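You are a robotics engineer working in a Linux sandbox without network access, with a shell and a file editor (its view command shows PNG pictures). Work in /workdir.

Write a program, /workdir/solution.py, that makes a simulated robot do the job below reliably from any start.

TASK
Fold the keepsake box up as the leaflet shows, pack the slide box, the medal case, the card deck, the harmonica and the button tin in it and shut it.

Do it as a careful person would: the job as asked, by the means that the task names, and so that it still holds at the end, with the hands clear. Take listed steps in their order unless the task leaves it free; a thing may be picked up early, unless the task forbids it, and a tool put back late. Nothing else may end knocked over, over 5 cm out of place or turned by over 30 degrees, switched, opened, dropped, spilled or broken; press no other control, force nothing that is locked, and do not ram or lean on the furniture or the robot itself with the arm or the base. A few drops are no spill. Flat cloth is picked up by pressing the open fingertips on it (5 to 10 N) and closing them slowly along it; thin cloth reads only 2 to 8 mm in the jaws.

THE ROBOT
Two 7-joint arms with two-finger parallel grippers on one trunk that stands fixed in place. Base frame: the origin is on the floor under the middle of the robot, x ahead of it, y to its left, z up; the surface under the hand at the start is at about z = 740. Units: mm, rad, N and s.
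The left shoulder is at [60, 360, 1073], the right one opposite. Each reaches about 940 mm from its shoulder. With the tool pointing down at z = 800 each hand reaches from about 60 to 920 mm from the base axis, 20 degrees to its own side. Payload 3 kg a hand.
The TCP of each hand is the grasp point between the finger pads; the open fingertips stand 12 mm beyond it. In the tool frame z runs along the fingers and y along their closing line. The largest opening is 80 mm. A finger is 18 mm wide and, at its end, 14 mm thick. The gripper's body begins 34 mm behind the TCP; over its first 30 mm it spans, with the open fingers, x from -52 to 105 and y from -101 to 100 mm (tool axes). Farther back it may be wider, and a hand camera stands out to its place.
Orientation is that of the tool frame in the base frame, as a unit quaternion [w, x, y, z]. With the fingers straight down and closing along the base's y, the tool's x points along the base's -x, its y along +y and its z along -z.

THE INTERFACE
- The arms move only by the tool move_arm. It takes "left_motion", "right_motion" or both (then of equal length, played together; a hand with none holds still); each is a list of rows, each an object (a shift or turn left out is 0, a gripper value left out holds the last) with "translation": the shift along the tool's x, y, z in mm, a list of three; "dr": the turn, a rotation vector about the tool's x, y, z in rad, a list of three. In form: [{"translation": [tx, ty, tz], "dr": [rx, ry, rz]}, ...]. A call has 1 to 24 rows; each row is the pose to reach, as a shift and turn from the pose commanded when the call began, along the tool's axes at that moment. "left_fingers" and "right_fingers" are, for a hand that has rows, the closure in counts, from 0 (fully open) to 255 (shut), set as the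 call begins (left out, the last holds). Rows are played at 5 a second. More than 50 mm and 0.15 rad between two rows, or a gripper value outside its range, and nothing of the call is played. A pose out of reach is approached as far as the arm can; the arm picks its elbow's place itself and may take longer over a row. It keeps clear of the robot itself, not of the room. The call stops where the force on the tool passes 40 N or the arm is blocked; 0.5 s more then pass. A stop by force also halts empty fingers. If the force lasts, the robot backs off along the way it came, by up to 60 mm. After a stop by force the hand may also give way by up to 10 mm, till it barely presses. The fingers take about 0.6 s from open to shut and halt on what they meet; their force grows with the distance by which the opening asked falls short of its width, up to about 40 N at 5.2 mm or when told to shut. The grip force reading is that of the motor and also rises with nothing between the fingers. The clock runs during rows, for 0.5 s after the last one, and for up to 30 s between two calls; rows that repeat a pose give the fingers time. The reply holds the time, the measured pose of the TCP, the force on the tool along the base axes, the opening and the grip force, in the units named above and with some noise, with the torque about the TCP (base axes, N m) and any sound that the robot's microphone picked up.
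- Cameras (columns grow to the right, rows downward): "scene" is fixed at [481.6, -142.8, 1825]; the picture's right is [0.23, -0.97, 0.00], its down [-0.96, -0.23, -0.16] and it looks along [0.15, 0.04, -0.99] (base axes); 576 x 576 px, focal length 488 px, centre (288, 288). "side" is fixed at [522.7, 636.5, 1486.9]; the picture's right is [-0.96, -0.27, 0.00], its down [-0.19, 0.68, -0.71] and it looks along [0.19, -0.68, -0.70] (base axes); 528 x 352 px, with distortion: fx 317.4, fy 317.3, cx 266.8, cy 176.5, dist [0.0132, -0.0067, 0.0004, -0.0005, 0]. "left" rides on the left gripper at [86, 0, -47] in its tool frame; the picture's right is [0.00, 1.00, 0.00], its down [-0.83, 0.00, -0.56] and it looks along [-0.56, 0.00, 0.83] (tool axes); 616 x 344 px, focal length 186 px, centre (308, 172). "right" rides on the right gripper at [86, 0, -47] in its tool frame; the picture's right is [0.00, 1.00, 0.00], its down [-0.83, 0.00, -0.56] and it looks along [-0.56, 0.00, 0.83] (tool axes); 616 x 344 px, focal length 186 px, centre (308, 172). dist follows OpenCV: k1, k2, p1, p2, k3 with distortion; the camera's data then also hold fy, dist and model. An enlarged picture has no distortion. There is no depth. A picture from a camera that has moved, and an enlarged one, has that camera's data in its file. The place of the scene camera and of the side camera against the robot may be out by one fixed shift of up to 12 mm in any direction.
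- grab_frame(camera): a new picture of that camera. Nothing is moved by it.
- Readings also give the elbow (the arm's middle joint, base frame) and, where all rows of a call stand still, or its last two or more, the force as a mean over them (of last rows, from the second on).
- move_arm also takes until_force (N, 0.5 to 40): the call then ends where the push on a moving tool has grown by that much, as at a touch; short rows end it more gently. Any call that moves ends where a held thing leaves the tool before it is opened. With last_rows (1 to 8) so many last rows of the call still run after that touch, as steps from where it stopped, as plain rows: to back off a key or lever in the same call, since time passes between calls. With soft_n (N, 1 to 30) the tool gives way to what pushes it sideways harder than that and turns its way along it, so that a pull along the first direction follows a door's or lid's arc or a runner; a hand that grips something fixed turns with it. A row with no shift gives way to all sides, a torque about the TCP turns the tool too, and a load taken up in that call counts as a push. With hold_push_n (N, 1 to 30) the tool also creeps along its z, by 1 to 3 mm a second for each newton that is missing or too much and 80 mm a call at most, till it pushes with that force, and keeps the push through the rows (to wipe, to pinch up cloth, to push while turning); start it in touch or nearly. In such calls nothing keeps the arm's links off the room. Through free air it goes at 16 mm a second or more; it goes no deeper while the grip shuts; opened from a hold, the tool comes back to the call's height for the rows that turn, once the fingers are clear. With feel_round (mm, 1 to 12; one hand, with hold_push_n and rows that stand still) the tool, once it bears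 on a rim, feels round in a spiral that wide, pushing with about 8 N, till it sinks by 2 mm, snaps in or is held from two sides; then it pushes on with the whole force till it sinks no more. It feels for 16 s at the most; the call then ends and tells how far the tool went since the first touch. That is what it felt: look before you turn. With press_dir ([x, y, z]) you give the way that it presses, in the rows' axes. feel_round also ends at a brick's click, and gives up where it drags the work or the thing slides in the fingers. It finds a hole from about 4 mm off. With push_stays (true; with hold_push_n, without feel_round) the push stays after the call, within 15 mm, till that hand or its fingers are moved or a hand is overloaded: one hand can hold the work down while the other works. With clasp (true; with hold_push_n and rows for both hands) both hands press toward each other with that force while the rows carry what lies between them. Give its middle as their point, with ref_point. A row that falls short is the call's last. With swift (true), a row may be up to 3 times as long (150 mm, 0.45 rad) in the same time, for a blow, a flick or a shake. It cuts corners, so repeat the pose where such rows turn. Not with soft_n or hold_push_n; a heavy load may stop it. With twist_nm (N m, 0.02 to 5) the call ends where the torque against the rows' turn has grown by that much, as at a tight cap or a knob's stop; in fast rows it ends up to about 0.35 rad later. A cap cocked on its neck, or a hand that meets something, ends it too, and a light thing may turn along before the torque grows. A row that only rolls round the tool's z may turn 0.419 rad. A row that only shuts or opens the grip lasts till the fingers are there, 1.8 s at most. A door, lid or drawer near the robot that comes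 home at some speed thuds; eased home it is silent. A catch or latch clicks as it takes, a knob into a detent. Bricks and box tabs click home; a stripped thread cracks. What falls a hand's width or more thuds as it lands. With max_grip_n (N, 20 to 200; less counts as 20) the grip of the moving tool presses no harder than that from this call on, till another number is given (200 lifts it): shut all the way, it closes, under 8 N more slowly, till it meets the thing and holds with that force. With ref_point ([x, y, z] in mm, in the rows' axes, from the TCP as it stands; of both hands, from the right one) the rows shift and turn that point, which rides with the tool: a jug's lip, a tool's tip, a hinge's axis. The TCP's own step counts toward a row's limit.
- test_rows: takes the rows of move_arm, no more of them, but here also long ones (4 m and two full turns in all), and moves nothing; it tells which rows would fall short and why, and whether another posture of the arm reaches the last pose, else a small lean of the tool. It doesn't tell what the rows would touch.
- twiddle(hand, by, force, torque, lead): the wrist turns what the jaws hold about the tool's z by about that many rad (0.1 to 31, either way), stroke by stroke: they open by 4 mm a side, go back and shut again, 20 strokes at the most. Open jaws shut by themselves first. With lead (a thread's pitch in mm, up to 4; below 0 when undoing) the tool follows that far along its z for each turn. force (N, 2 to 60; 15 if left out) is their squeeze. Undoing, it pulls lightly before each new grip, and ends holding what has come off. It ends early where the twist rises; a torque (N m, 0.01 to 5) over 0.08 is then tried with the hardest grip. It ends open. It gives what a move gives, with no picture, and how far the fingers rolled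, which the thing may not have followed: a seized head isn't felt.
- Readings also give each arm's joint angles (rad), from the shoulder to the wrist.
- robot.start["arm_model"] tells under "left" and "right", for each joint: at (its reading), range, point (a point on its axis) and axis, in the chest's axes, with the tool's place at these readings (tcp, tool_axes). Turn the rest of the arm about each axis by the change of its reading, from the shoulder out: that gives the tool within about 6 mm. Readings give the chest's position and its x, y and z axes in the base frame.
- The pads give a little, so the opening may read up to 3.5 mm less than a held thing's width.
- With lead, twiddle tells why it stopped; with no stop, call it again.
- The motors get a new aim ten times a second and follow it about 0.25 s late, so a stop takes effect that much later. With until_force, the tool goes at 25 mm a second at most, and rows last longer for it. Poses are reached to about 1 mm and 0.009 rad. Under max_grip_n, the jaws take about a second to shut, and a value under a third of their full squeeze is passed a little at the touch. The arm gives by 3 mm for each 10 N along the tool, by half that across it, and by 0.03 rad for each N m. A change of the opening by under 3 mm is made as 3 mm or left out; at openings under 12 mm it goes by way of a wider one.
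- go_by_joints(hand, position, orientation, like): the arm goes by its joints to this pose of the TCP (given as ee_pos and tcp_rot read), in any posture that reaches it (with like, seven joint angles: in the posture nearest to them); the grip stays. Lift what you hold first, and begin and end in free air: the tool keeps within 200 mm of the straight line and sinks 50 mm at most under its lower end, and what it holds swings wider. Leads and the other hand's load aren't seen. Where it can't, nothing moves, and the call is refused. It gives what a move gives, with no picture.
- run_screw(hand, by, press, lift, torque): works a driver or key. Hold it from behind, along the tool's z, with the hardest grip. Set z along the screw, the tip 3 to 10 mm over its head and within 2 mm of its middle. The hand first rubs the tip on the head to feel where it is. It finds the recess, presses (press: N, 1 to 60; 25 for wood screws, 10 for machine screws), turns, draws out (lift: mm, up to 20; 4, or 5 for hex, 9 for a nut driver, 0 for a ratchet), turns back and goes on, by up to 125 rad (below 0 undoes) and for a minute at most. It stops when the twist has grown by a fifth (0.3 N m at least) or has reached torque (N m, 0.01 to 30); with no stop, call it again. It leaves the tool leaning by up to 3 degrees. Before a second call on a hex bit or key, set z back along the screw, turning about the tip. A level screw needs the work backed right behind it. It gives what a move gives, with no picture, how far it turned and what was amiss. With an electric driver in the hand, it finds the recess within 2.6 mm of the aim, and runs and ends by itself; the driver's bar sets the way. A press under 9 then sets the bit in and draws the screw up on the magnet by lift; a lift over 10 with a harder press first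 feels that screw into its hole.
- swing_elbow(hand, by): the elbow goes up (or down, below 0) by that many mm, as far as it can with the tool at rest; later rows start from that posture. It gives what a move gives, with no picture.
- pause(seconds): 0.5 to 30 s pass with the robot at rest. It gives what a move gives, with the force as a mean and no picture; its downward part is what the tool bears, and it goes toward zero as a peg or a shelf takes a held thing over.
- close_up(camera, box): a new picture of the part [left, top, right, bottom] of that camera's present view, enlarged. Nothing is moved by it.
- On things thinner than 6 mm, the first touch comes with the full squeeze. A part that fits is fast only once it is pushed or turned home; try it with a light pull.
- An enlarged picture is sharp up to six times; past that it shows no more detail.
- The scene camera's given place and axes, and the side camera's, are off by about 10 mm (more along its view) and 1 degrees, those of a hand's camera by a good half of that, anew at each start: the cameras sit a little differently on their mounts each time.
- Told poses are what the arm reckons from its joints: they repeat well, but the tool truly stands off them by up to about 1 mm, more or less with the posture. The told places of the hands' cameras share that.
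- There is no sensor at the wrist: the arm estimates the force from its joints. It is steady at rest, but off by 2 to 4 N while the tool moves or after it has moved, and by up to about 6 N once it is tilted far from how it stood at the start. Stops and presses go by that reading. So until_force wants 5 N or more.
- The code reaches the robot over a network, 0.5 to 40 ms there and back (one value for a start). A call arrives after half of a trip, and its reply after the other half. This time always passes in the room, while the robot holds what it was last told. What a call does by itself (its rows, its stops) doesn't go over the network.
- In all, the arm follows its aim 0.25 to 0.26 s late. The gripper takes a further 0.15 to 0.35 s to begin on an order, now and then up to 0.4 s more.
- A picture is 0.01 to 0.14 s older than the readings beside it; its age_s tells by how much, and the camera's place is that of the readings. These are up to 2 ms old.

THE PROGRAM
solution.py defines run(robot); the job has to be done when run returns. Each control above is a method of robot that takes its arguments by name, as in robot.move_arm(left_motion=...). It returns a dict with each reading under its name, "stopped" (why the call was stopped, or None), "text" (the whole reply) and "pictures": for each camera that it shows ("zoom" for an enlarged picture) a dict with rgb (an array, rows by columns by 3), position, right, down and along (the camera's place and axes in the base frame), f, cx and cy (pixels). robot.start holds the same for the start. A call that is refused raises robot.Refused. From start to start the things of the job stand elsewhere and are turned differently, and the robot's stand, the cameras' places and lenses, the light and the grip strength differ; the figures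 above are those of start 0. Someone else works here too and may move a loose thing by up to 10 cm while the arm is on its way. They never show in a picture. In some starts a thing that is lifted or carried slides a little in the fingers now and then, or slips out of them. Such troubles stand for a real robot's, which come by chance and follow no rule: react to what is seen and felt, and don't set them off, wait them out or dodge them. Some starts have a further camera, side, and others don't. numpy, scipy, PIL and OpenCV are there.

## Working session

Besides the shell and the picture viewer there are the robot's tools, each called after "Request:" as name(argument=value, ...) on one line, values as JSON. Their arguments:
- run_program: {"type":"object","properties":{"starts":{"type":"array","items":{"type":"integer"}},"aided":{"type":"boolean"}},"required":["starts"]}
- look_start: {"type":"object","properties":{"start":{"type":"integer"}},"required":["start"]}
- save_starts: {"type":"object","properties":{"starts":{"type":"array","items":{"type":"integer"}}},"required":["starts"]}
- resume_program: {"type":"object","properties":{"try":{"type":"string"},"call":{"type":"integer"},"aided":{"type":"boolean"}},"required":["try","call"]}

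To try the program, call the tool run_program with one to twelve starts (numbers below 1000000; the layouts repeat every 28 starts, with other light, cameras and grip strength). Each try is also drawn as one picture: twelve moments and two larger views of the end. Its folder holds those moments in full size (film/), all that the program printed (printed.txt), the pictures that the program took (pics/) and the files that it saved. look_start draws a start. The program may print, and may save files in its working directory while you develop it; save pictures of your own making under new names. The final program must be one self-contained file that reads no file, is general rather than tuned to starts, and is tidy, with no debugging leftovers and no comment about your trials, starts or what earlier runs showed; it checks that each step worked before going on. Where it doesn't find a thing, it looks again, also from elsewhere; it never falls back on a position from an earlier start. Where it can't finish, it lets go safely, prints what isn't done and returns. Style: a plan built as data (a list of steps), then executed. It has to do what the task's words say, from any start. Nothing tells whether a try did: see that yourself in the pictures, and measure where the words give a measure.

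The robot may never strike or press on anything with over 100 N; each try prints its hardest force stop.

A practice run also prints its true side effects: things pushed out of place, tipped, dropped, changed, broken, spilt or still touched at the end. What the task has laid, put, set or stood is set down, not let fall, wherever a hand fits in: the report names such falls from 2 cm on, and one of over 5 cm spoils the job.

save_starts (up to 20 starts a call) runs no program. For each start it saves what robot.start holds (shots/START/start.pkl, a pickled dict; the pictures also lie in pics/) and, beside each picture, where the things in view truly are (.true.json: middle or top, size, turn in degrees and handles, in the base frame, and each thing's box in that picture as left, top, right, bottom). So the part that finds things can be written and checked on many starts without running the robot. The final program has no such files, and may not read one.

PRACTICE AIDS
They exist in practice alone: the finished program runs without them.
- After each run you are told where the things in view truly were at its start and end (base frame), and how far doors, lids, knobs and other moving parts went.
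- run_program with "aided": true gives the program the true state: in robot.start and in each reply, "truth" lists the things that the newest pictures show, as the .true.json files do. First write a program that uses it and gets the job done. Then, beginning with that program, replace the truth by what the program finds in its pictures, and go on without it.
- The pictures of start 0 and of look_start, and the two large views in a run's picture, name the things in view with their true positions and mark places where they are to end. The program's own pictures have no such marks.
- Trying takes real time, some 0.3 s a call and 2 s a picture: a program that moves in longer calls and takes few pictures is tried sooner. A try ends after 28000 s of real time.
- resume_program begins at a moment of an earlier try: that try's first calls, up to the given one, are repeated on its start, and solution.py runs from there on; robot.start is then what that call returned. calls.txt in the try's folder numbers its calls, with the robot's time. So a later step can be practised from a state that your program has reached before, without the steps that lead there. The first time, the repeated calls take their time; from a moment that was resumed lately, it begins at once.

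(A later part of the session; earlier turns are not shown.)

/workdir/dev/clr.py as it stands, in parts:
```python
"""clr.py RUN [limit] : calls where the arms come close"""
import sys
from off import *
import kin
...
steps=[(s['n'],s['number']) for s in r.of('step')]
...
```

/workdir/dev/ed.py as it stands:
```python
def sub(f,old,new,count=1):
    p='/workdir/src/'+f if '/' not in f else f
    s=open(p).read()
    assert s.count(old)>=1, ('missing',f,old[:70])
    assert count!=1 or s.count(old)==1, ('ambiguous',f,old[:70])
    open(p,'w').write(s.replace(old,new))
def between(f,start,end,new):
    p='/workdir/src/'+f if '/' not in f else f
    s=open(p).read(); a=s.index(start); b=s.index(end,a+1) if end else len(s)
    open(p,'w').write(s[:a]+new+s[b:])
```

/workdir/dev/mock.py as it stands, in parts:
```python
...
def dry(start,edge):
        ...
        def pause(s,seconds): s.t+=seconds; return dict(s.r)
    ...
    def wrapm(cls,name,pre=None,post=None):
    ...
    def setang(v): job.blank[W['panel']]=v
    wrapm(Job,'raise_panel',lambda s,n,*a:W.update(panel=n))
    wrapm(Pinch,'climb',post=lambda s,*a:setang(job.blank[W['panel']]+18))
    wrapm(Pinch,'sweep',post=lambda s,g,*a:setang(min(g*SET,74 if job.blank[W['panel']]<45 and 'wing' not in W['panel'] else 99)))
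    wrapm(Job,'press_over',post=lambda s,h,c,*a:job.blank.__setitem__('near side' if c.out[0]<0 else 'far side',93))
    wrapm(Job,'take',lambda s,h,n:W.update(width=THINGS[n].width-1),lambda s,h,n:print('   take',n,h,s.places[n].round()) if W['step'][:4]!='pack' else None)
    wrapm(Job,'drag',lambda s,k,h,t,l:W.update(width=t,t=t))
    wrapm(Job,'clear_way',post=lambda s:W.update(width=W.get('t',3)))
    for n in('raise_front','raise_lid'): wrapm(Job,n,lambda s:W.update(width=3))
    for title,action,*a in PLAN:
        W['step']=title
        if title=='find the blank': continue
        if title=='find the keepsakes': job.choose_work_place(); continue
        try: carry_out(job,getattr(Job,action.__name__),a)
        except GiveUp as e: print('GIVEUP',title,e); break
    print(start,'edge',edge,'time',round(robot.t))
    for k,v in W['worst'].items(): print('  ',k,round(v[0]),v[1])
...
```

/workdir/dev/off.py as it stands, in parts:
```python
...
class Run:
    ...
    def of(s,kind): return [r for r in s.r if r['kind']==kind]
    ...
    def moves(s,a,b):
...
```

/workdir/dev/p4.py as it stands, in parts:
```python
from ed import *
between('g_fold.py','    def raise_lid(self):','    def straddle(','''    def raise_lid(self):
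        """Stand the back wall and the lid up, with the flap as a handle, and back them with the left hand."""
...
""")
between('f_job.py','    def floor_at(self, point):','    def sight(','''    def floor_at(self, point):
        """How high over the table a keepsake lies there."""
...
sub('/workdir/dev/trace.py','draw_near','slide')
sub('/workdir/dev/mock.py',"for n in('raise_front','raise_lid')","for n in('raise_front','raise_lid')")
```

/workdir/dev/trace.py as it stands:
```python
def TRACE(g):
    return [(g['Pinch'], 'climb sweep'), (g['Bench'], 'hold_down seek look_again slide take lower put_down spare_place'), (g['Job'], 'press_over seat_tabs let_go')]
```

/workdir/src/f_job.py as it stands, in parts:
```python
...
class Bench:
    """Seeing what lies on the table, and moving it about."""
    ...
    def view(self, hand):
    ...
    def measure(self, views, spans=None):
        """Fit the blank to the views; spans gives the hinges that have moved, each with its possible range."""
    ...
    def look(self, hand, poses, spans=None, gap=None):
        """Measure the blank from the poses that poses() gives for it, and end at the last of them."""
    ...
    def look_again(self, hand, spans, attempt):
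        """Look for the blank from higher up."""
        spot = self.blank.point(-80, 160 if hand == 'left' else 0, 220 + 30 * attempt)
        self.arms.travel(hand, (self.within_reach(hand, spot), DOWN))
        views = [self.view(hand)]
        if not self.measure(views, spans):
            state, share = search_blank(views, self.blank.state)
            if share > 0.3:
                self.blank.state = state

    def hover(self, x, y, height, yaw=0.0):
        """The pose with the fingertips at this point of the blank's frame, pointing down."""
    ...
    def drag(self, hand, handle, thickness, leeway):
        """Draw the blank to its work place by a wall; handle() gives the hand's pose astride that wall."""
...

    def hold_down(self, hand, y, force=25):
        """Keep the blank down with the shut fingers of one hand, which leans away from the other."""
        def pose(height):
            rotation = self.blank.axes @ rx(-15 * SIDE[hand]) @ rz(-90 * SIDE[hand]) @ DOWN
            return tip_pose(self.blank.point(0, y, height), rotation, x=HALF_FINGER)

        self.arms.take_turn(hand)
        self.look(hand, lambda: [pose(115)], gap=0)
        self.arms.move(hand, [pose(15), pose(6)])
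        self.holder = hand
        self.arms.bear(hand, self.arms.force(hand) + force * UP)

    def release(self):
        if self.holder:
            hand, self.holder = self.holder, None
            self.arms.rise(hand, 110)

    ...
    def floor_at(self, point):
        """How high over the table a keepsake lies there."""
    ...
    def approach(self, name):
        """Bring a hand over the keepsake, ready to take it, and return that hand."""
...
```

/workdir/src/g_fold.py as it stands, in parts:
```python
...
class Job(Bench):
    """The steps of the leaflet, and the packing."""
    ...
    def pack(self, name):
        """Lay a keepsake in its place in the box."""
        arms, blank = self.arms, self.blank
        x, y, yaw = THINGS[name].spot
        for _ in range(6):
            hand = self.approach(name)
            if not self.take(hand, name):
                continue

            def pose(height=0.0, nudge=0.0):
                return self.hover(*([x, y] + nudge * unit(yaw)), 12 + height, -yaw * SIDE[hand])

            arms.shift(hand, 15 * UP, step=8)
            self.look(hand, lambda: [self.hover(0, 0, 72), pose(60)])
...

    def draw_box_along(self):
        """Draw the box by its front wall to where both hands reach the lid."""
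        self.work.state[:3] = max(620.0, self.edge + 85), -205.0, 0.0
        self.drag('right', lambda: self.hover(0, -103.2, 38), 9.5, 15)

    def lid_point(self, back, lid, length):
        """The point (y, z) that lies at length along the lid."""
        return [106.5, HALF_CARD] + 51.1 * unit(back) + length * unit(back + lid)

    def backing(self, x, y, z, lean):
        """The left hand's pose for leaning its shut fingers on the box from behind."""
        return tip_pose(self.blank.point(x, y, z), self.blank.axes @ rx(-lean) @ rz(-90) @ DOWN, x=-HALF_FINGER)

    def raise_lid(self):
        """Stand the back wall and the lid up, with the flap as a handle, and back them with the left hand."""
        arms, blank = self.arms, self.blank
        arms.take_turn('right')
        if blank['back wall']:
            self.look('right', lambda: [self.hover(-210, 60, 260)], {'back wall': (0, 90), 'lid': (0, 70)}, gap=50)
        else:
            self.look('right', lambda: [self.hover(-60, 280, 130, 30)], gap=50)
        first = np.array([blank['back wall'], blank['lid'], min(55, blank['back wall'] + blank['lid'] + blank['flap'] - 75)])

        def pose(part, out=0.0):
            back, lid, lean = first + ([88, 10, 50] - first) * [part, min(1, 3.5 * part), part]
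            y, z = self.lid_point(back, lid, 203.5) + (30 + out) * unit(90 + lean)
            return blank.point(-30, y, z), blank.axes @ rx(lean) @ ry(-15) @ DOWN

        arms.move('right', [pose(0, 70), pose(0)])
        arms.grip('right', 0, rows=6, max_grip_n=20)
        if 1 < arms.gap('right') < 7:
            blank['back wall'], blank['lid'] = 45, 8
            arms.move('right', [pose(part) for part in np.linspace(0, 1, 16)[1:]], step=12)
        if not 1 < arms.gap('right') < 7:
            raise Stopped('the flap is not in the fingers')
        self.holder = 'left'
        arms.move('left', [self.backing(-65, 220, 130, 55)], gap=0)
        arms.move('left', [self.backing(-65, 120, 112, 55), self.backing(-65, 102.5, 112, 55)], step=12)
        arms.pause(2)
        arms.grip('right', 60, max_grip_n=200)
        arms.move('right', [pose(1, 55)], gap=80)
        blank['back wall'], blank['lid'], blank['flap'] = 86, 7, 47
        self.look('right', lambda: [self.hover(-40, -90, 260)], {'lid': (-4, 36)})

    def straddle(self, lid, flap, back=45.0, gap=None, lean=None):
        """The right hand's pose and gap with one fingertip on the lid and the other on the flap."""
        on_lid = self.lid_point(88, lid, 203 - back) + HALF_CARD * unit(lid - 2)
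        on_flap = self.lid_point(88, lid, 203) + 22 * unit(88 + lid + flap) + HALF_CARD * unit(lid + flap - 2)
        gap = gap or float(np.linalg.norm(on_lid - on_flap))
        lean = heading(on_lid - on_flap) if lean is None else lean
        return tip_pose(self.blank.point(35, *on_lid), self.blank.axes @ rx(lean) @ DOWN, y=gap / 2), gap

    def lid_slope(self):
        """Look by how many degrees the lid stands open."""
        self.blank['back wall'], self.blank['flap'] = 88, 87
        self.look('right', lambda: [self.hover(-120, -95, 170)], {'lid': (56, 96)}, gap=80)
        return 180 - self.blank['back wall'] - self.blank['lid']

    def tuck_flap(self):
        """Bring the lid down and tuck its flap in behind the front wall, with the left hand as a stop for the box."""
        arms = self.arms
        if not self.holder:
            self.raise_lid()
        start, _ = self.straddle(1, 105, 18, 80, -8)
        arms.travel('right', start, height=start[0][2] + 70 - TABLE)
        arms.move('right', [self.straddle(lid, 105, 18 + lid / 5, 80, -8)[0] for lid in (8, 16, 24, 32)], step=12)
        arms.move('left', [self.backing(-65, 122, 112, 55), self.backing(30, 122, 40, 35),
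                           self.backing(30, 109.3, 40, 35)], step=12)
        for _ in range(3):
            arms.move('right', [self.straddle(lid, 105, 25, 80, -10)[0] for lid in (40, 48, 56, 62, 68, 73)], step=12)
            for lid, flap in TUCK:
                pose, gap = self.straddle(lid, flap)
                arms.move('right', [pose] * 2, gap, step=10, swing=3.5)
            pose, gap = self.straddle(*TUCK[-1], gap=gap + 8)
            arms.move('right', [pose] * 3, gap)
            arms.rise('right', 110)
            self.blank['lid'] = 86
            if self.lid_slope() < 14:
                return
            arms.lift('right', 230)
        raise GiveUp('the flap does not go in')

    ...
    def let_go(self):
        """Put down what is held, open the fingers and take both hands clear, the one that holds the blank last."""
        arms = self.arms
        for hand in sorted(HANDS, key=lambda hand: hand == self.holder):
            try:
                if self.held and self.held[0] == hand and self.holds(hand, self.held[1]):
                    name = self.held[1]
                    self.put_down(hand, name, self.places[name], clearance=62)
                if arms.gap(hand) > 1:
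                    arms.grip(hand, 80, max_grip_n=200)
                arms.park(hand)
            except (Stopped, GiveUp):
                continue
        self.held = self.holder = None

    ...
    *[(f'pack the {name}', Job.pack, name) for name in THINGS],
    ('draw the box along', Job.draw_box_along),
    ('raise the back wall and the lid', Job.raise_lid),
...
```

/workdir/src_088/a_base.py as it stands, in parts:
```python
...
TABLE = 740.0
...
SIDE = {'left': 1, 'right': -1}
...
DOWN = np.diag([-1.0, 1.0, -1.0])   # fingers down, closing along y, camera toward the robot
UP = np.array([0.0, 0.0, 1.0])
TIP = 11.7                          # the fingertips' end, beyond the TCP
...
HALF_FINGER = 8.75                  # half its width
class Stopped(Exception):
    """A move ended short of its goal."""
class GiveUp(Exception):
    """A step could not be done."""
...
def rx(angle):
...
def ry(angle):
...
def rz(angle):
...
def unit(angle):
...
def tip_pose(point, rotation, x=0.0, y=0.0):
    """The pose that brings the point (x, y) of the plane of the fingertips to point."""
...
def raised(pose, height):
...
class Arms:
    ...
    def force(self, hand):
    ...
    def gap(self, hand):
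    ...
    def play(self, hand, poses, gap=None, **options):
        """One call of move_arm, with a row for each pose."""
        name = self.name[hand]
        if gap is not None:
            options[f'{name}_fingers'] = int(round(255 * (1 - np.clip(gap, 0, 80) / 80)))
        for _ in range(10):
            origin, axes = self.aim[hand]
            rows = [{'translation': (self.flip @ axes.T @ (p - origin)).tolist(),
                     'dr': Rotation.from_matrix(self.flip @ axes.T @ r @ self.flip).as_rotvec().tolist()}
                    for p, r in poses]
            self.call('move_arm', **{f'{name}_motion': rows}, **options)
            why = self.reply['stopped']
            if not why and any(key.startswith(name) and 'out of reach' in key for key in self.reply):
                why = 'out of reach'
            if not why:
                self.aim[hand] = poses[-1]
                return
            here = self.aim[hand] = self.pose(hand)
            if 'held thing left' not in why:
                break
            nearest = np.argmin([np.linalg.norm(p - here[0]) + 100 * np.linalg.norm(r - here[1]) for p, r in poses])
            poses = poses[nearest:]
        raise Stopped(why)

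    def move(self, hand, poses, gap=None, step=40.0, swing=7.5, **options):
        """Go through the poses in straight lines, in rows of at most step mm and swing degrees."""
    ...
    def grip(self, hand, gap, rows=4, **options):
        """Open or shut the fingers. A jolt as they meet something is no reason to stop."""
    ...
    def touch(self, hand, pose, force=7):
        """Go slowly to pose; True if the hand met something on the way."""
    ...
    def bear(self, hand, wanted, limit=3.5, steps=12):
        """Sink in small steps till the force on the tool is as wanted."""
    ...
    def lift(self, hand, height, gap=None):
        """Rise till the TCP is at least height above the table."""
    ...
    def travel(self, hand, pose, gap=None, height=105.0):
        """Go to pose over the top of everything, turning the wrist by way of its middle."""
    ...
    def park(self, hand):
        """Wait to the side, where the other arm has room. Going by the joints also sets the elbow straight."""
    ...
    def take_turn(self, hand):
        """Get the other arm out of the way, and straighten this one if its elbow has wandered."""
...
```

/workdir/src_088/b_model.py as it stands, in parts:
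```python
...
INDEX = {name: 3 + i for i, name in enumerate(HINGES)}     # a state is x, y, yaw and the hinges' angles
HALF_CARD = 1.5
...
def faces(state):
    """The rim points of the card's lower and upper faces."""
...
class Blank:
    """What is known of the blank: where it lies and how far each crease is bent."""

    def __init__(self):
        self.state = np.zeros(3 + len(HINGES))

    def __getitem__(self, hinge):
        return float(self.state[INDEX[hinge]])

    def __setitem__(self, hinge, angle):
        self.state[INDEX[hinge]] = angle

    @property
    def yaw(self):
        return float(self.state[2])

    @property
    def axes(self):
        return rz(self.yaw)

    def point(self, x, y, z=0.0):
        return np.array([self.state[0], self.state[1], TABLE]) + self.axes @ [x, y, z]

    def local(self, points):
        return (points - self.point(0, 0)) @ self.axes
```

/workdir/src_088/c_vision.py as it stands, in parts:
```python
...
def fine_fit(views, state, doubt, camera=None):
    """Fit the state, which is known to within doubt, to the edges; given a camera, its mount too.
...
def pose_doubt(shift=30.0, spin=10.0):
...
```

```bash
cd /workdir/dev && python3 - <<'E'
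from ed import *
# holder with a spot
between('f_job.py',"    def hold_down(self, hand, y, force=25):","    def release(self):",'''    def hold_down(self, hand, y, x=0.0, z=3.0, lean=15, force=25):
        """Keep the blank down at a point with the shut fingers of one hand, which leans away from the other."""
        def pose(height):
            rotation = self.blank.axes @ rx(-lean * SIDE[hand]) @ rz(-90 * SIDE[hand]) @ DOWN
            return tip_pose(self.blank.point(x, y, height), rotation, x=HALF_FINGER)

        self.arms.take_turn(hand)
        self.look(hand, lambda: [pose(115)], gap=0)
        self.arms.move(hand, [pose(z + 12), pose(z + 3)])
        self.holder = hand
        self.arms.bear(hand, self.arms.force(hand) + force * UP)

''')
sub('f_job.py',"spot = self.blank.point(-80, 160 if hand == 'left' else 0, 220 + 30 * attempt)",
    "spot = self.blank.point(-80, 160 if hand == 'left' else 0, max(220, self.blank.height + 40) + 30 * attempt)")
sub('b_model.py',"""    def point(self, x, y, z=0.0):""","""    @property
    def height(self):
        return float(faces(self.state)[..., 2].max()) - TABLE

    def point(self, x, y, z=0.0):""")
between('g_fold.py',"    def draw_box_along(self):","    def straddle(self",'''    def lid_point(self, back, lid, length):
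        """The point (y, z) that lies at length along the lid."""
        return [106.5, HALF_CARD] + 51.1 * unit(back) + length * unit(back + lid)

    def look_at_lid(self, hand):
        self.arms.take_turn(hand)
        self.look(hand, lambda: [self.hover(-200, 160 + 100 * SIDE[hand], 260)],
                  {'back wall': (0, 90), 'lid': (0, 70)}, gap=50)

    def swing_lid(self, hand, goal, pull=0.0):
        """Take the flap and swing it to goal: the angles of the back wall, the lid and the hand.

        The arc is wider than the lid's by pull. Returns the hand's pose for any part of the way.
        """
        arms, blank = self.arms, self.blank
        first = np.array([blank['back wall'], blank['lid'], 0.0])
        first[2] = min(55, first.sum() + blank['flap'] - 75)

        def pose(part, out=0.0):
            back, lid, lean = first + (goal - first) * [part, min(1, 3.5 * part), part]
            y, z = self.lid_point(back, lid, 203.5 + pull * min(1, 30 * part)) + (30 + out) * unit(90 + lean)
            return blank.point(-30, y, z), blank.axes @ rx(lean) @ ry(-15) @ DOWN

        arms.move(hand, [pose(0, 70), pose(0)])
        arms.grip(hand, 0, rows=6, max_grip_n=20)
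        if 1 < arms.gap(hand) < 7:
            blank['back wall'] = 28
            arms.move(hand, [pose(part) for part in np.linspace(0, 1, 31)[1:]], step=14)
        if not 1 < arms.gap(hand) < 7:
            raise Stopped('the flap is not in the fingers')
        return pose

    def crease_back_wall(self):
        """Bend the back wall up, with the box held down and the lid taut, so that the lid's crease stays stiff."""
        arms, blank = self.arms, self.blank
        for _ in range(3):
            self.look_at_lid('left')
            if blank['back wall'] + blank['lid'] > 12:
                return
            blank['back wall'] = blank['lid'] = 0
            deck = self.places['card deck']
            x, y, _ = blank.local(np.append(deck[:2], TABLE))
            self.hold_down('right', y - 10, x, self.floor_at(deck), lean=8, force=22)
            self.look('left', lambda: [self.hover(-70, 330, 130)], gap=50)
            pose = self.swing_lid('left', (75, 0, 22), pull=4)
            arms.pause(4)
            arms.move('left', [pose(part) for part in np.linspace(0.9, 0.4, 6)], step=14)
            arms.grip('left', 50, max_grip_n=200)
            arms.move('left', [pose(0.4, 70)])
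            self.release()
        raise GiveUp('the back wall does not stay up')

    def draw_box_along(self):
        """Draw the box by its front wall to where both hands reach the lid."""
        self.work.state[:3] = max(620.0, self.edge + 85), -205.0, 0.0
        self.drag('right', lambda: self.hover(0, -103.2, 38), 9.5, 15)

    def backing(self, x, y, z, lean):
        """The left hand's pose for leaning its shut fingers on the box from behind."""
        return tip_pose(self.blank.point(x, y, z), self.blank.axes @ rx(-lean) @ rz(-90) @ DOWN, x=-HALF_FINGER)

    def raise_lid(self):
        """Stand the back wall and the lid up, and back them with the left hand."""
        arms, blank = self.arms, self.blank
        self.look_at_lid('right')
        pose = self.swing_lid('right', (88, 8, 50))
        self.holder = 'left'
        blank['back wall'], blank['lid'], blank['flap'] = 86, 6, 47
        arms.move('left', [self.backing(-65, 220, 130, 55)], gap=0)
        arms.move('left', [self.backing(-65, 120, 112, 55), self.backing(-65, 104, 112, 55)], step=12)
        arms.pause(2)
        arms.grip('right', 60, max_grip_n=200)
        arms.move('right', [pose(1, 55)], gap=80)
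        self.look('right', lambda: [self.hover(-40, -90, 260)], {'lid': (-4, 36)})

''')
sub('g_fold.py',"""        start, _ = self.straddle(1, 105, 18, 80, -8)
        arms.travel('right', start, height=start[0][2] + 70 - TABLE)
""","""        position, rotation = arms.aim['left']
        behind = blank.local(position + rotation @ [-HALF_FINGER, 0, TIP])[1] + 18
        start = tip_pose(blank.point(35, behind, 237), blank.axes @ rx(-8) @ DOWN, y=40)
        arms.travel('right', raised(start, 60), height=325)
        if arms.touch('right', start, 9):
            raise Stopped('the fingers do not pass the top of the lid')
""")
sub('g_fold.py','''with the left hand as a stop for the box."""
        arms = self.arms
''','''with the left hand as a stop for the box."""
        arms, blank = self.arms, self.blank
''')
sub('g_fold.py',"""            self.blank['lid'] = 86
""","""            blank['lid'] = 86
""")
sub('g_fold.py',"""                    arms.grip(hand, 80, max_grip_n=200)
                arms.park(hand)
""","""                    arms.grip(hand, 80, max_grip_n=200)
                if hand != self.holder:
                    arms.lift(hand, self.blank.height + 50)
                arms.park(hand)
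""")
sub('g_fold.py',"""    ('draw the box along',""","""    ('crease the back wall', Job.crease_back_wall),
    ('draw the box along',""")
sub('g_fold.py',"""        for _ in range(6):
            hand = self.approach(name)""","""        for _ in range(10):
            hand = self.approach(name)""")
sub('/workdir/dev/mock.py',"for n in('raise_front','raise_lid'): wrapm(Job,n,lambda s:W.update(width=3))","for n in('raise_front','swing_lid'): wrapm(Job,n,lambda s,*a,**k:W.update(width=3))")
E
cd .. && python3 dev/mock.py 0:450 12:440 5:545 2>&1 | tail -40
cd dev && cat > slope.py <<'E'
from off import *
for name in sys.argv[1:]:
    r=Run(name)
    for s in r.of('measure'):
        if s['spans'] and s['spans'].get('lid')==(56,96):
            out=[]
            for spans in ({'lid':(56,96)},{'back wall':(36,90),'lid':(56,110)},{'lid':(56,110),'back wall':(36,90)}):
                b=Bench.__new__(Bench); b.blank=Blank(); b.blank.state=s['prior'].copy()
                ok=b.measure([r.view(n) for n in s['views']],spans)
                sh=fine_fit([r.view(n) for n in s['views']],b.blank.state,pose_doubt(.1,.1))[1]
                out.append(f"{b.blank['back wall']:.0f}+{b.blank['lid']:.0f} dy{b.blank.state[1]-s['true'][1]:.0f} ({sh:.2f})")
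            print(name,s['n'],'true',s['true'][[INDEX['back wall'],INDEX['lid']]],' | '.join(out))
E
python3 slope.py 088_start{5,11,13,10,28,36,9,7}
```

```text
   take medal case left [ 750.  326. -110.]
   take slide box left [614. 346. 165.]
0 edge 450.0 time 1184
   ('bring the lid down and tuck its flap in', 'near') -39 [650.0, -82.0, 785.0]
   take harmonica left [511. 193. -77.]
   take card deck left [ 524.  358. -102.]
12 edge 440.0 time 1192
   ('bring the lid down and tuck its flap in', 'near') -35 [650.0, 82.0, 785.0]
   take medal case left [684. 371. -71.]
   take slide box left [520. 317. -32.]
5 edge 545.0 time 1184
   ('bring the lid down and tuck its flap in', 'near') -41 [660.0, -82.0, 785.0]
088_start5 1213 true [86.9 84.9] 82+89 dy-4 (0.95) | 81+90 dy-4 (0.97) | 81+90 dy-4 (0.97)
088_start5 1223 true [nan 93.] 83+96 dy-4 (0.94) | 82+100 dy-4 (0.95) | 82+97 dy-4 (0.96)
088_start11 1198 true [86.9 85.5] 83+90 dy-4 (0.89) | 81+91 dy-4 (0.90) | 81+91 dy-4 (0.90)
088_start11 1208 true [ nan 92.9] 82+98 dy-4 (0.90) | 81+99 dy-4 (0.93) | 81+99 dy-4 (0.93)
088_start13 1175 true [86.9 85.1] 87+85 dy1 (0.97) | 87+85 dy1 (0.98) | 87+85 dy1 (0.98)
088_start13 1185 true [ nan 92.9] 87+98 dy1 (0.99) | 87+98 dy1 (0.99) | 87+98 dy1 (0.99)
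088_start10 1108 true [86.9 85.1] 87+85 dy0 (0.97) | 87+85 dy0 (0.97) | 87+85 dy0 (0.97)
088_start10 1118 true [ nan 92.8] 87+93 dy1 (0.99) | 87+93 dy0 (0.99) | 87+93 dy0 (0.99)
088_start28 1153 true [87.  84.6] 83+88 dy-3 (0.91) | 81+90 dy-4 (0.88) | 81+90 dy-4 (0.88)
088_start28 1163 true [ nan 92.7] 83+96 dy-4 (0.90) | 81+98 dy-5 (0.90) | 81+98 dy-5 (0.90)
088_start36 1181 true [86.9 85.2] 86+86 dy-2 (0.98) | 86+87 dy-3 (0.97) | 86+87 dy-3 (0.97)
088_start36 1191 true [ nan 92.9] 87+93 dy-1 (0.99) | 86+105 dy-2 (0.99) | 86+105 dy-2 (0.99)
088_start9 1121 true [ 43.5 100.5] 88+52 dy-3 (0.63) | 57+88 dy1 (0.92) | 58+87 dy1 (0.92)
088_start9 1124 true [ 43.4 100.5] 88+92 dy-4 (0.75) | 67+53 dy-4 (0.75) | 49+95 dy-1 (0.87)
088_start9 1134 true [  nan 100.8] 88+56 dy-5 (0.63) | 60+88 dy1 (0.89) | 60+88 dy1 (0.89)
088_start9 1141 true [  nan 103.7] 88+58 dy-1 (0.69) | 56+98 dy-0 (0.84) | 62+93 dy-0 (0.83)
088_start9 1144 true [  nan 103.7] 88+64 dy-4 (0.67) | 64+91 dy-4 (0.72) | 64+90 dy-4 (0.75)
088_start9 1151 true [  nan 103.7] 88+58 dy-0 (0.69) | 55+100 dy-0 (0.82) | 63+92 dy0 (0.81)
088_start9 1154 true [  nan 103.7] 88+53 dy-5 (0.66) | 62+93 dy2 (0.86) | 63+92 dy2 (0.86)
088_start7 1333 true [58.1 83.2] 88+96 dy2 (0.73) | 62+82 dy1 (0.91) | 67+76 dy3 (0.90)
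088_start7 1336 true [58.1 83. ] 80+94 dy10 (0.79) | 47+97 dy1 (0.87) | 69+72 dy3 (0.90)
088_start7 1346 true [ nan 87.8] 85+54 dy13 (0.88) | 79+60 dy10 (0.90) | 79+61 dy10 (0.91)
088_start7 1349 true [ nan 87.8] 83+57 dy13 (0.92) | 81+59 dy12 (0.93) | 81+59 dy12 (0.93)
088_start7 1356 true [nan 91.] 87+57 dy15 (0.88) | 82+62 dy12 (0.91) | 86+57 dy14 (0.89)
088_start7 1359 true [nan 91.] 86+60 dy16 (0.87) | 85+60 dy15 (0.88) | 85+60 dy15 (0.88)
088_start7 1366 true [  nan 108.9] 88+83 dy16 (0.87) | 87+84 dy16 (0.87) | 87+83 dy16 (0.89)
088_start7 1369 true [  nan 108.9] 87+83 dy16 (0.86) | 87+84 dy16 (0.86) | 87+84 dy16 (0.86)
```

```bash
cd /workdir/dev && python3 - <<'E'
from ed import *
sub('g_fold.py',"""        self.look('right', lambda: [self.hover(-120, -95, 170)], {'lid': (56, 96)}, gap=80)
""","""        self.look('right', lambda: [self.hover(-120, -95, 170)], {'lid': (56, 100), 'back wall': (36, 90)}, gap=80)
        if self.blank['back wall'] < 70:
            raise GiveUp('the back wall has not come up')
""")
E
cd .. && python3 dev/mk.py && grep -c . runs/088_start12/calls.txt && for s in 12 9 7 5 28 13; do grep "STEP 22" runs/088_start$s/log.txt; done; grep "STEP 22" runs/087_start1/log.txt; tail -3 runs/088_start12/calls.txt | cut -c1-200
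```

```text
1181
#1108 1450s STEP 22 draw the box along (real 2403)
#1072 1356s STEP 22 draw the box along (real 2153)
#1287 1620s STEP 22 draw the box along (real 2602)
#1167 1542s STEP 22 draw the box along (real 2496)
#1107 1427s STEP 22 draw the box along (real 2313)
#1129 1393s STEP 22 draw the box along (real 2309)
#1100 1506s STEP 22 draw the box along (real 1591)
1179 1566.2 s grab_frame
1180 1569.0 s move_arm
1181 1570.5 s go_by_joints
```

```bash
cd /workdir && python3 dev/mk.py resume=088_start12:22 "from=crease the back wall"
```

```text
resume 088_start12 call 1108 draw the box along
```

Request:
resume_program(try="088_start12", call=1108, aided=true)

```text
start 12: the program ran to its end; ended at 1606 s after 88 calls; force stops 0; side effects: none; picture: runs/089_start12/film.png
truly, at the start (base frame, mm): keepsake box middle [708.0, 6.0, 741.0], turned -173.0 degrees; slide box middle [570.0, 421.0, 750.0], turned 119.0 degrees; keepsake box inside top [708.0, 4.0, 743.0], turned -173.0 degrees; medal case middle [722.0, 385.0, 750.0], turned 34.0 degrees; card deck middle [524.0, -358.0, 749.0], turned 102.0 degrees; harmonica middle [511.0, -193.0, 749.0], turned 77.0 degrees; button tin middle [907.0, -398.0, 750.0], turned 85.0 degrees; keepsake box right lid wing middle [623.0, -269.0, 741.0], turned to 0.0 degrees (shut 90.0, open 0.0); keepsake box right front ear middle [566.0, 122.0, 741.0], turned to -0.0 degrees (shut 90.0, open 0.0); keepsake box lid middle [739.0, -252.0, 741.0], turned to 0.0 degrees (shut 90.0, open 0.0); keepsake box right back ear middle [598.0, -140.0, 741.0], turned to 0.0 degrees (shut 90.0, open 0.0); keepsake box inner wall middle [685.0, 194.0, 741.0], turned to 0.0 degrees (shut 90.0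, open 0.0); keepsake box wall top middle [688.0, 166.0, 741.0], turned to -0.0 degrees (shut 90.0, open 0.0); keepsake box front wall middle [692.0, 137.0, 741.0], turned to -0.0 degrees (shut 90.0, open 0.0); keepsake box lid flap middle [754.0, -373.0, 741.0], turned to 0.0 degrees (shut 90.0, open 0.0); keepsake box right side middle [582.0, -10.0, 741.0], turned to 0.0 degrees (shut 90.0, open 0.0)
truly, at the end (base frame, mm): keepsake box middle [623.0, 212.0, 741.0], turned 180.0 degrees; slide box middle [662.0, 248.0, 753.0], turned 90.0 degrees; keepsake box inside top [623.0, 210.0, 743.0], turned 180.0 degrees; medal case middle [667.0, 167.0, 753.0], turned -90.0 degrees; card deck middle [582.0, 248.0, 752.0], turned 179.0 degrees; harmonica middle [590.0, 141.0, 752.0], turned 0.0 degrees; button tin middle [581.0, 186.0, 753.0], turned 174.0 degrees; keepsake box right front ear middle [550.0, 316.0, 767.0], turned to 89.6 degrees (shut 90.0, open 0.0); keepsake box right side middle [521.0, 213.0, 767.0], turned to 89.3 degrees (shut 90.0, open 0.0); keepsake box right lid wing middle [527.0, 209.0, 772.0], turned to 93.4 degrees (shut 90.0, open 0.0); keepsake box wall top middle [623.0, 316.0, 793.0], turned to 89.8 degrees (shut 90.0, open 0.0); keepsake box front wall middle [623.0, 319.0, 767.0], turned to 89.4 degrees (shut 90.0, open 0.0); keepsake box lid flap middle [623.0, 307.0, 771.0], turned to 87.1 degrees (shut 90.0, open 0.0); keepsake box inner wall middle [623.0, 312.0, 767.0], turned to 89.4 degrees (shut 90.0, open 0.0); keepsake box lid middle [622.0, 205.0, 792.0], turned to 92.6 degrees (shut 90.0, open 0.0); keepsake box left front ear middle [695.0, 315.0, 767.0], turned to 89.6 degrees (shut 90.0, open 0.0)
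truly, parts that move: keepsake box right lid wing turns from 90 (shut) to 0 (open) degrees: 0 at the start, 0 to 160.1 on the way, 93.4 at the end; keepsake box right front ear turns from 90 (shut) to 0 (open) degrees: -0 at the start, -77.1 to 143.6 on the way, 89.6 at the end; keepsake box lid turns from 90 (shut) to 0 (open) degrees: 0 at the start, -1.5 to 92.6 on the way, 92.6 at the end; keepsake box right back ear turns from 90 (shut) to 0 (open) degrees: 0 at the start, -77.5 to 149.3 on the way, 89.5 at the end; keepsake box inner wall turns from 90 (shut) to 0 (open) degrees: 0 at the start, -6 to 99.2 on the way, 89.4 at the end; keepsake box wall top turns from 90 (shut) to 0 (open) degrees: -0 at the start, -0.2 to 106.7 on the way, 89.8 at the end; keepsake box front wall turns from 90 (shut) to 0 (open) degrees: -0 at the start, -0 to 90.5 on the way, 89.4 at the end; keepsake box lid flap turns from 90 (shut) to 0 (open) degrees: 0 at the start, 0 to 102.2 on the way, 87.1 at the end
DONE call 1196 t 1606 real 284
```

```bash
cd /workdir/dev; python3 - <<'E' | sed -e 's/FW=[0-9]* //; s/WT=[0-9]* //; s/IW=[0-9]* //; s/nfe=[0-9]* //; s/ffe=[0-9]* //; s/ NS=.*//' | cut -c1-150
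from off import *
R=Run('089_start12'); R.moves(1108,1176)
E
grep -E "measure|STOP" ../runs/089_start12/log.txt | sed -E 's/FW=[^ ]* WT=[^ ]* IW=[^ ]* //; s/ NS=.*//' | cut -c1-170; python3 clr.py 089_start12 90
```

```text
#1109 r rows13 [ 394.4 -234.2  273.1] F [2.9 2.2 0.6] g50.1 gf0 {'right': 49.9} T 591 -30 -1 FL=57
#1112 r rows0 [ 349.9 -409.8  229.9] F [ 2.2  1.9 -1.2] g50.1 gf0 {'joints': 1} T 591 -30 -1 FL=57 nbe=81 NW=94 FWg=96 
#1113 l rows12 [553.   66.  126.4] F [-1.5 -1.5  0.3] g0.0 gf23 {'left': 0.0} T 591 -30 -1
#1116 l rows4 [553.5  65.5  36.9] F [ 0.2 -0.3  0.6] g0.0 gf23 {} T 591 -30 -1
#1117 l rows1 [553.   66.3  33.9] F [ 0.  -1.7  1. ] g0.0 gf23 {} T 591 -30 -1
#1118 l rows1 [552.9  66.3  33.9] F [ 1.2 -1.5  6.3] g0.0 gf22 {} T 591 -30 -1
#1119 l rows1 [552.9  66.3  33.8] F [-2.   0.2 14.8] g0.0 gf22 {} T 591 -30 -1
#1120 l rows1 [552.9  66.3  33.8] F [-1.9 -1.  19. ] g0.0 gf23 {} T 591 -30 -1
#1121 l rows1 [552.9  66.3  33.8] F [-0.9  0.3 20.8] g0.0 gf22 {} T 591 -30 -1
#1122 r rows6 [ 523.1 -302.8  141.7] F [ 2.6  1.4 -0.8] g50.1 gf0 {'right': 49.9} T 591 -30 -1 FL=57
#1125 r rows6 [ 563.7 -342.3   29.3] F [1.1 2.3 0.3] g50.1 gf0 {} T 591 -30 -1 FL=57
#1126 r rows6 [ 563.6 -341.3   29.8] F [0.2 0.4 1.1] g2.9 gf18 {'max_grip_n': 20, 'right': 0.0} T 591 -30 -1 FL=70
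#1127 r rows24 [ 562.7 -199.   250.7] F [-1.   4.5 -6. ] g2.9 gf18 {} T 592 -28 -1 LID=9 FL=41
#1128 r rows6 [ 562.7 -132.8  278.5] F [-1.5  2.8 -8.3] g2.9 gf18 {} T 592 -28 -1 tilt1 LID=8 FL=34
#1130 r rows18 [ 564.5 -300.1  162.3] F [-0.4  8.9 -3.1] g3.0 gf18 {} T 592 -28 -1 FL=54
#1131 r rows4 [ 564.2 -299.2  162.2] F [0.4 0.6 0.8] g50.3 gf0 {'max_grip_n': 200, 'right': 49.9} T 592 -28 -1 LID=-1 FL=55
#1132 r rows2 [ 564.4 -305.4  229.8] F [ 0.7  2.  -0.2] g50.3 gf0 {} T 592 -28 -1 FL=55
#1133 l rows3 [550.3  67.6 132.7] F [ 0.5 -0.8 -0.5] g0.0 gf23 {} T 592 -28 -1 FL=55
#1134 l rows0 [349.6 410.4 229.5] F [-0.7 -1.7  0.7] g0.0 gf22 {'joints': 1} T 592 -28 -1 BW=23 LID=-1 FL=55
#1135 r rows5 [ 394.2 -230.6  272.2] F [ 1.8  2.3 -0.4] g50.3 gf0 {'right': 49.9} T 592 -28 -1 BW=23 LID=-1 FL=55
#1138 r rows0 [ 349.6 -410.   229.9] F [ 2.1  1.6 -0.7] g50.3 gf0 {'joints': 1} T 592 -28 -1 LID=-1 FL=55 nbe=86 NW=94 FWg=96 
#1139 l rows10 [591.4 131.2 130.2] F [ 0.  -0.3 -0.2] g36.0 gf0 {'left': 36.1} T 592 -28 -1
#1142 l rows1 [589.5 130.5  90.6] F [-0.5 -0.8  0.8] g36.0 gf0 {} T 592 -28 -1
#1143 l rows8 [589.9 131.6  49.7] F [ 0.4 -1.5  1. ] g36.0 gf0 {'until_force': 9} T 592 -28 -1
#1144 l rows6 [589.8 131.6  49.7] F [ 0.5 -0.3  1.1] g9.4 gf20 {'max_grip_n': 20, 'left': 0.0} T 592 -28 -1
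#1145 l rows15 [620.2 307.6  49.5] F [ 0.7 -2.1  0.9] g9.4 gf19 {} T 620 -205 0
#1146 l rows4 [620.1 307.9  49.4] F [ 0.3 -1.7  0.2] g36.3 gf0 {'max_grip_n': 200, 'left': 36.1} T 620 -205 0
#1147 l rows1 [619.7 308.4  89.1] F [-0.7 -0.7  0. ] g36.3 gf0 {} T 620 -205 0
#1148 l rows1 [619.9 308.3 129.5] F [ 0.  -1.  -0.8] g36.3 gf0 {} T 620 -205 0
#1151 l rows8 [419.6 146.2 270.6] F [ 0.8 -1.4 -0.1] g50.3 gf0 {'left': 49.9} T 620 -205 0 BW=23 LID=-2
#1154 l rows11 [ 586.3 -136.   128.8] F [ 0.4 -1.9  0.9] g50.3 gf0 {} T 620 -205 0 BW=23 LID=-2 FL=55
#1155 l rows6 [ 586.3 -135.6  128.7] F [-0.1 -1.9  0.9] g2.9 gf19 {'max_grip_n': 20, 'left': 0.0} T 621 -206 0 BW=23 LID=-1 FL=70
#1156 l rows24 [588.9  77.5 276.3] F [ 1.2 -2.2  2.4] g2.9 gf18 {} T 623 -208 1 BW=72 LID=10 FL=49
#1157 l rows6 [589.4 141.7 275.7] F [ 3.  -3.3  4. ] g2.9 gf19 {} T 623 -208 1 BW=85 LID=11 FL=45
#1158 r rows14 [552.6 -28.2 130.4] F [2.  1.7 0.9] g0.0 gf23 {'right': 0.0} T 623 -208 1 BW=85 LID=11 FL=45
#1159 r rows11 [554.9  87.3 112.7] F [ 0.9 -0.1  0.4] g0.0 gf23 {} T 623 -208 1 BW=86 LID=9 FL=46
#1161 l rows4 [588.4 141.1 276.4] F [ 1.  -3.   0.2] g59.5 gf0 {'max_grip_n': 200, 'left': 59.9} T 623 -208 1 BW=88 LID=7 FL=46
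#1162 l rows2 [589.4 183.5 309.8] F [ 1.2 -3.4 -1.1] g79.6 gf0 {'left': 80.0} T 623 -208 1 BW=88 LID=6 FL=46
#1163 l rows7 [581.5 295.6 272.3] F [-0.2 -0.9  0.3] g79.6 gf0 {} T 623 -208 1 BW=88 LID=6 FL=46
#1166 l rows2 [581.2 295.6 325.6] F [-0.7 -1.3 -0.1] g79.6 gf0 {} T 623 -208 1 BW=88 LID=6 FL=46
#1167 l rows6 [655.  119.7 313.5] F [ 0.4 -1.   0.6] g79.6 gf0 {} T 623 -208 1 BW=88 LID=6 FL=46
#1168 l rows12 [654.8 120.1 254.2] F [-0.7 -2.2  1.3] g79.6 gf0 {'until_force': 9} T 623 -208 1 BW=88 LID=6 FL=46
#1169 l rows12 [657.1 225.8 226.1] F [-1.2 -2.2  0.8] g79.6 gf0 {} T 623 -208 1 BW=90 LID=29 FL=46
#1170 r rows14 [650.1  86.1  45.7] F [ 0.8 -0.3  0.7] g0.0 gf23 {} T 623 -209 1 BW=90 LID=29 FL=46
#1171 l rows14 [658.6 305.  130.9] F [-0.8 -2.2  2.1] g79.6 gf1 {} T 623 -209 0 BW=90 LID=70 FL=46 nbe=90 fbe=90 
#1172 l rows4 [658.2 278.9 125.5] F [-0.7 -1.3  1.2] g66.7 gf0 {'left': 66.8} T 623 -209 0 BW=90 LID=70 FL=46 nbe=90 fbe=90 FWg=96 
#1173 l rows3 [658.3 280.1 121.6] F [-0.5 -2.5  1.3] g66.6 gf0 {'left': 65.3} T 623 -209 0 BW=90 LID=70 FL=46 nbe=90 fbe=90 
#1174 l rows3 [658.6 279.8 118.5] F [-0.5 -1.   1.2] g61.8 gf0 {'left': 61.8} T 623 -209 0 BW=90 LID=71 FL=55 nbe=90 fbe=90 
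#1175 l rows3 [658.4 279.2 115.7] F [1.1 0.6 1.5] g57.1 gf1 {'left': 56.8} T 623 -209 0 BW=89 LID=73 FL=69 nbe=90 fbe=90 
#1176 l rows3 [658.5 277.4 114.6] F [-0.1  2.4  2.2] g51.6 gf2 {'left': 51.5} T 623 -209 0 BW=88 LID=73 FL=86 fbe=90 FWg=96 
#1111 1454s   measure ok [0.99, 0.67] 0.2s at 592 -29 -0.5 err 1.1 0.5 0.5 | FL=55/57
#1115 1460s   measure ok [0.99] 0.0s at 591 -28 -0.3 err 0.3 1.7 0.7 | FL=55/nan
#1124 1468s   measure ok [1.0] 0.0s at 592 -30 -0.4 err 0.8 0.4 0.6 | FL=55/57
#1137 1501s   measure ok [0.99, 0.62] 0.2s at 593 -28 -0.6 err 0.7 -0.1 0.4 | BW=21/23 LID=1/-1 FL=55/55
#1141 1506s   measure ok [0.84, 0.82, 0.84] 0.3s at 591 -28 -0.5 err -1.4 -0.1 0.5 | BW=21/nan FL=55/nan
#1150 1520s   measure ok [0.88] 0.1s at 619 -205 0.4 err -1.3 -0.2 0.4 | BW=21/nan FL=55/nan
#1153 1524s   measure ok [0.99] 0.1s at 621 -205 0.8 err 0.8 -0.4 0.8 | BW=21/23 LID=2/-2 FL=54/nan
#1165 1555s   measure ok [0.87, 0.87, 0.93] 0.3s at 622 -210 0.9 err -1.1 -1.6 -0.1 | BW=86/88 LID=10/6 FL=47/46
#1185 1585s   measure ok [0.89, 0.92, 0.79] 0.2s at 623 -213 0.5 err 0.3 -1.1 0.5 | BW=79/87 LID=92/85 FL=87/91
#1195 1602s   measure ok [0.95, 0.84] 0.2s at 623 -214 0.4 err 0.2 -1.9 0.4 | BW=79/nan LID=99/93 FL=87/87
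step 22 #1128 58 [ 552.  101. 1033.] [ 544.  -36. 1059.]
step 24 #1161 80 [ 574.  134. 1108.] [ 531.  -19. 1062.]
step 25 #1170 32 [ 655.  141. 1029.] [ 590.   46. 1010.]
step 26 #1187 67 [624. 198. 861.] [650.  86. 853.]
```

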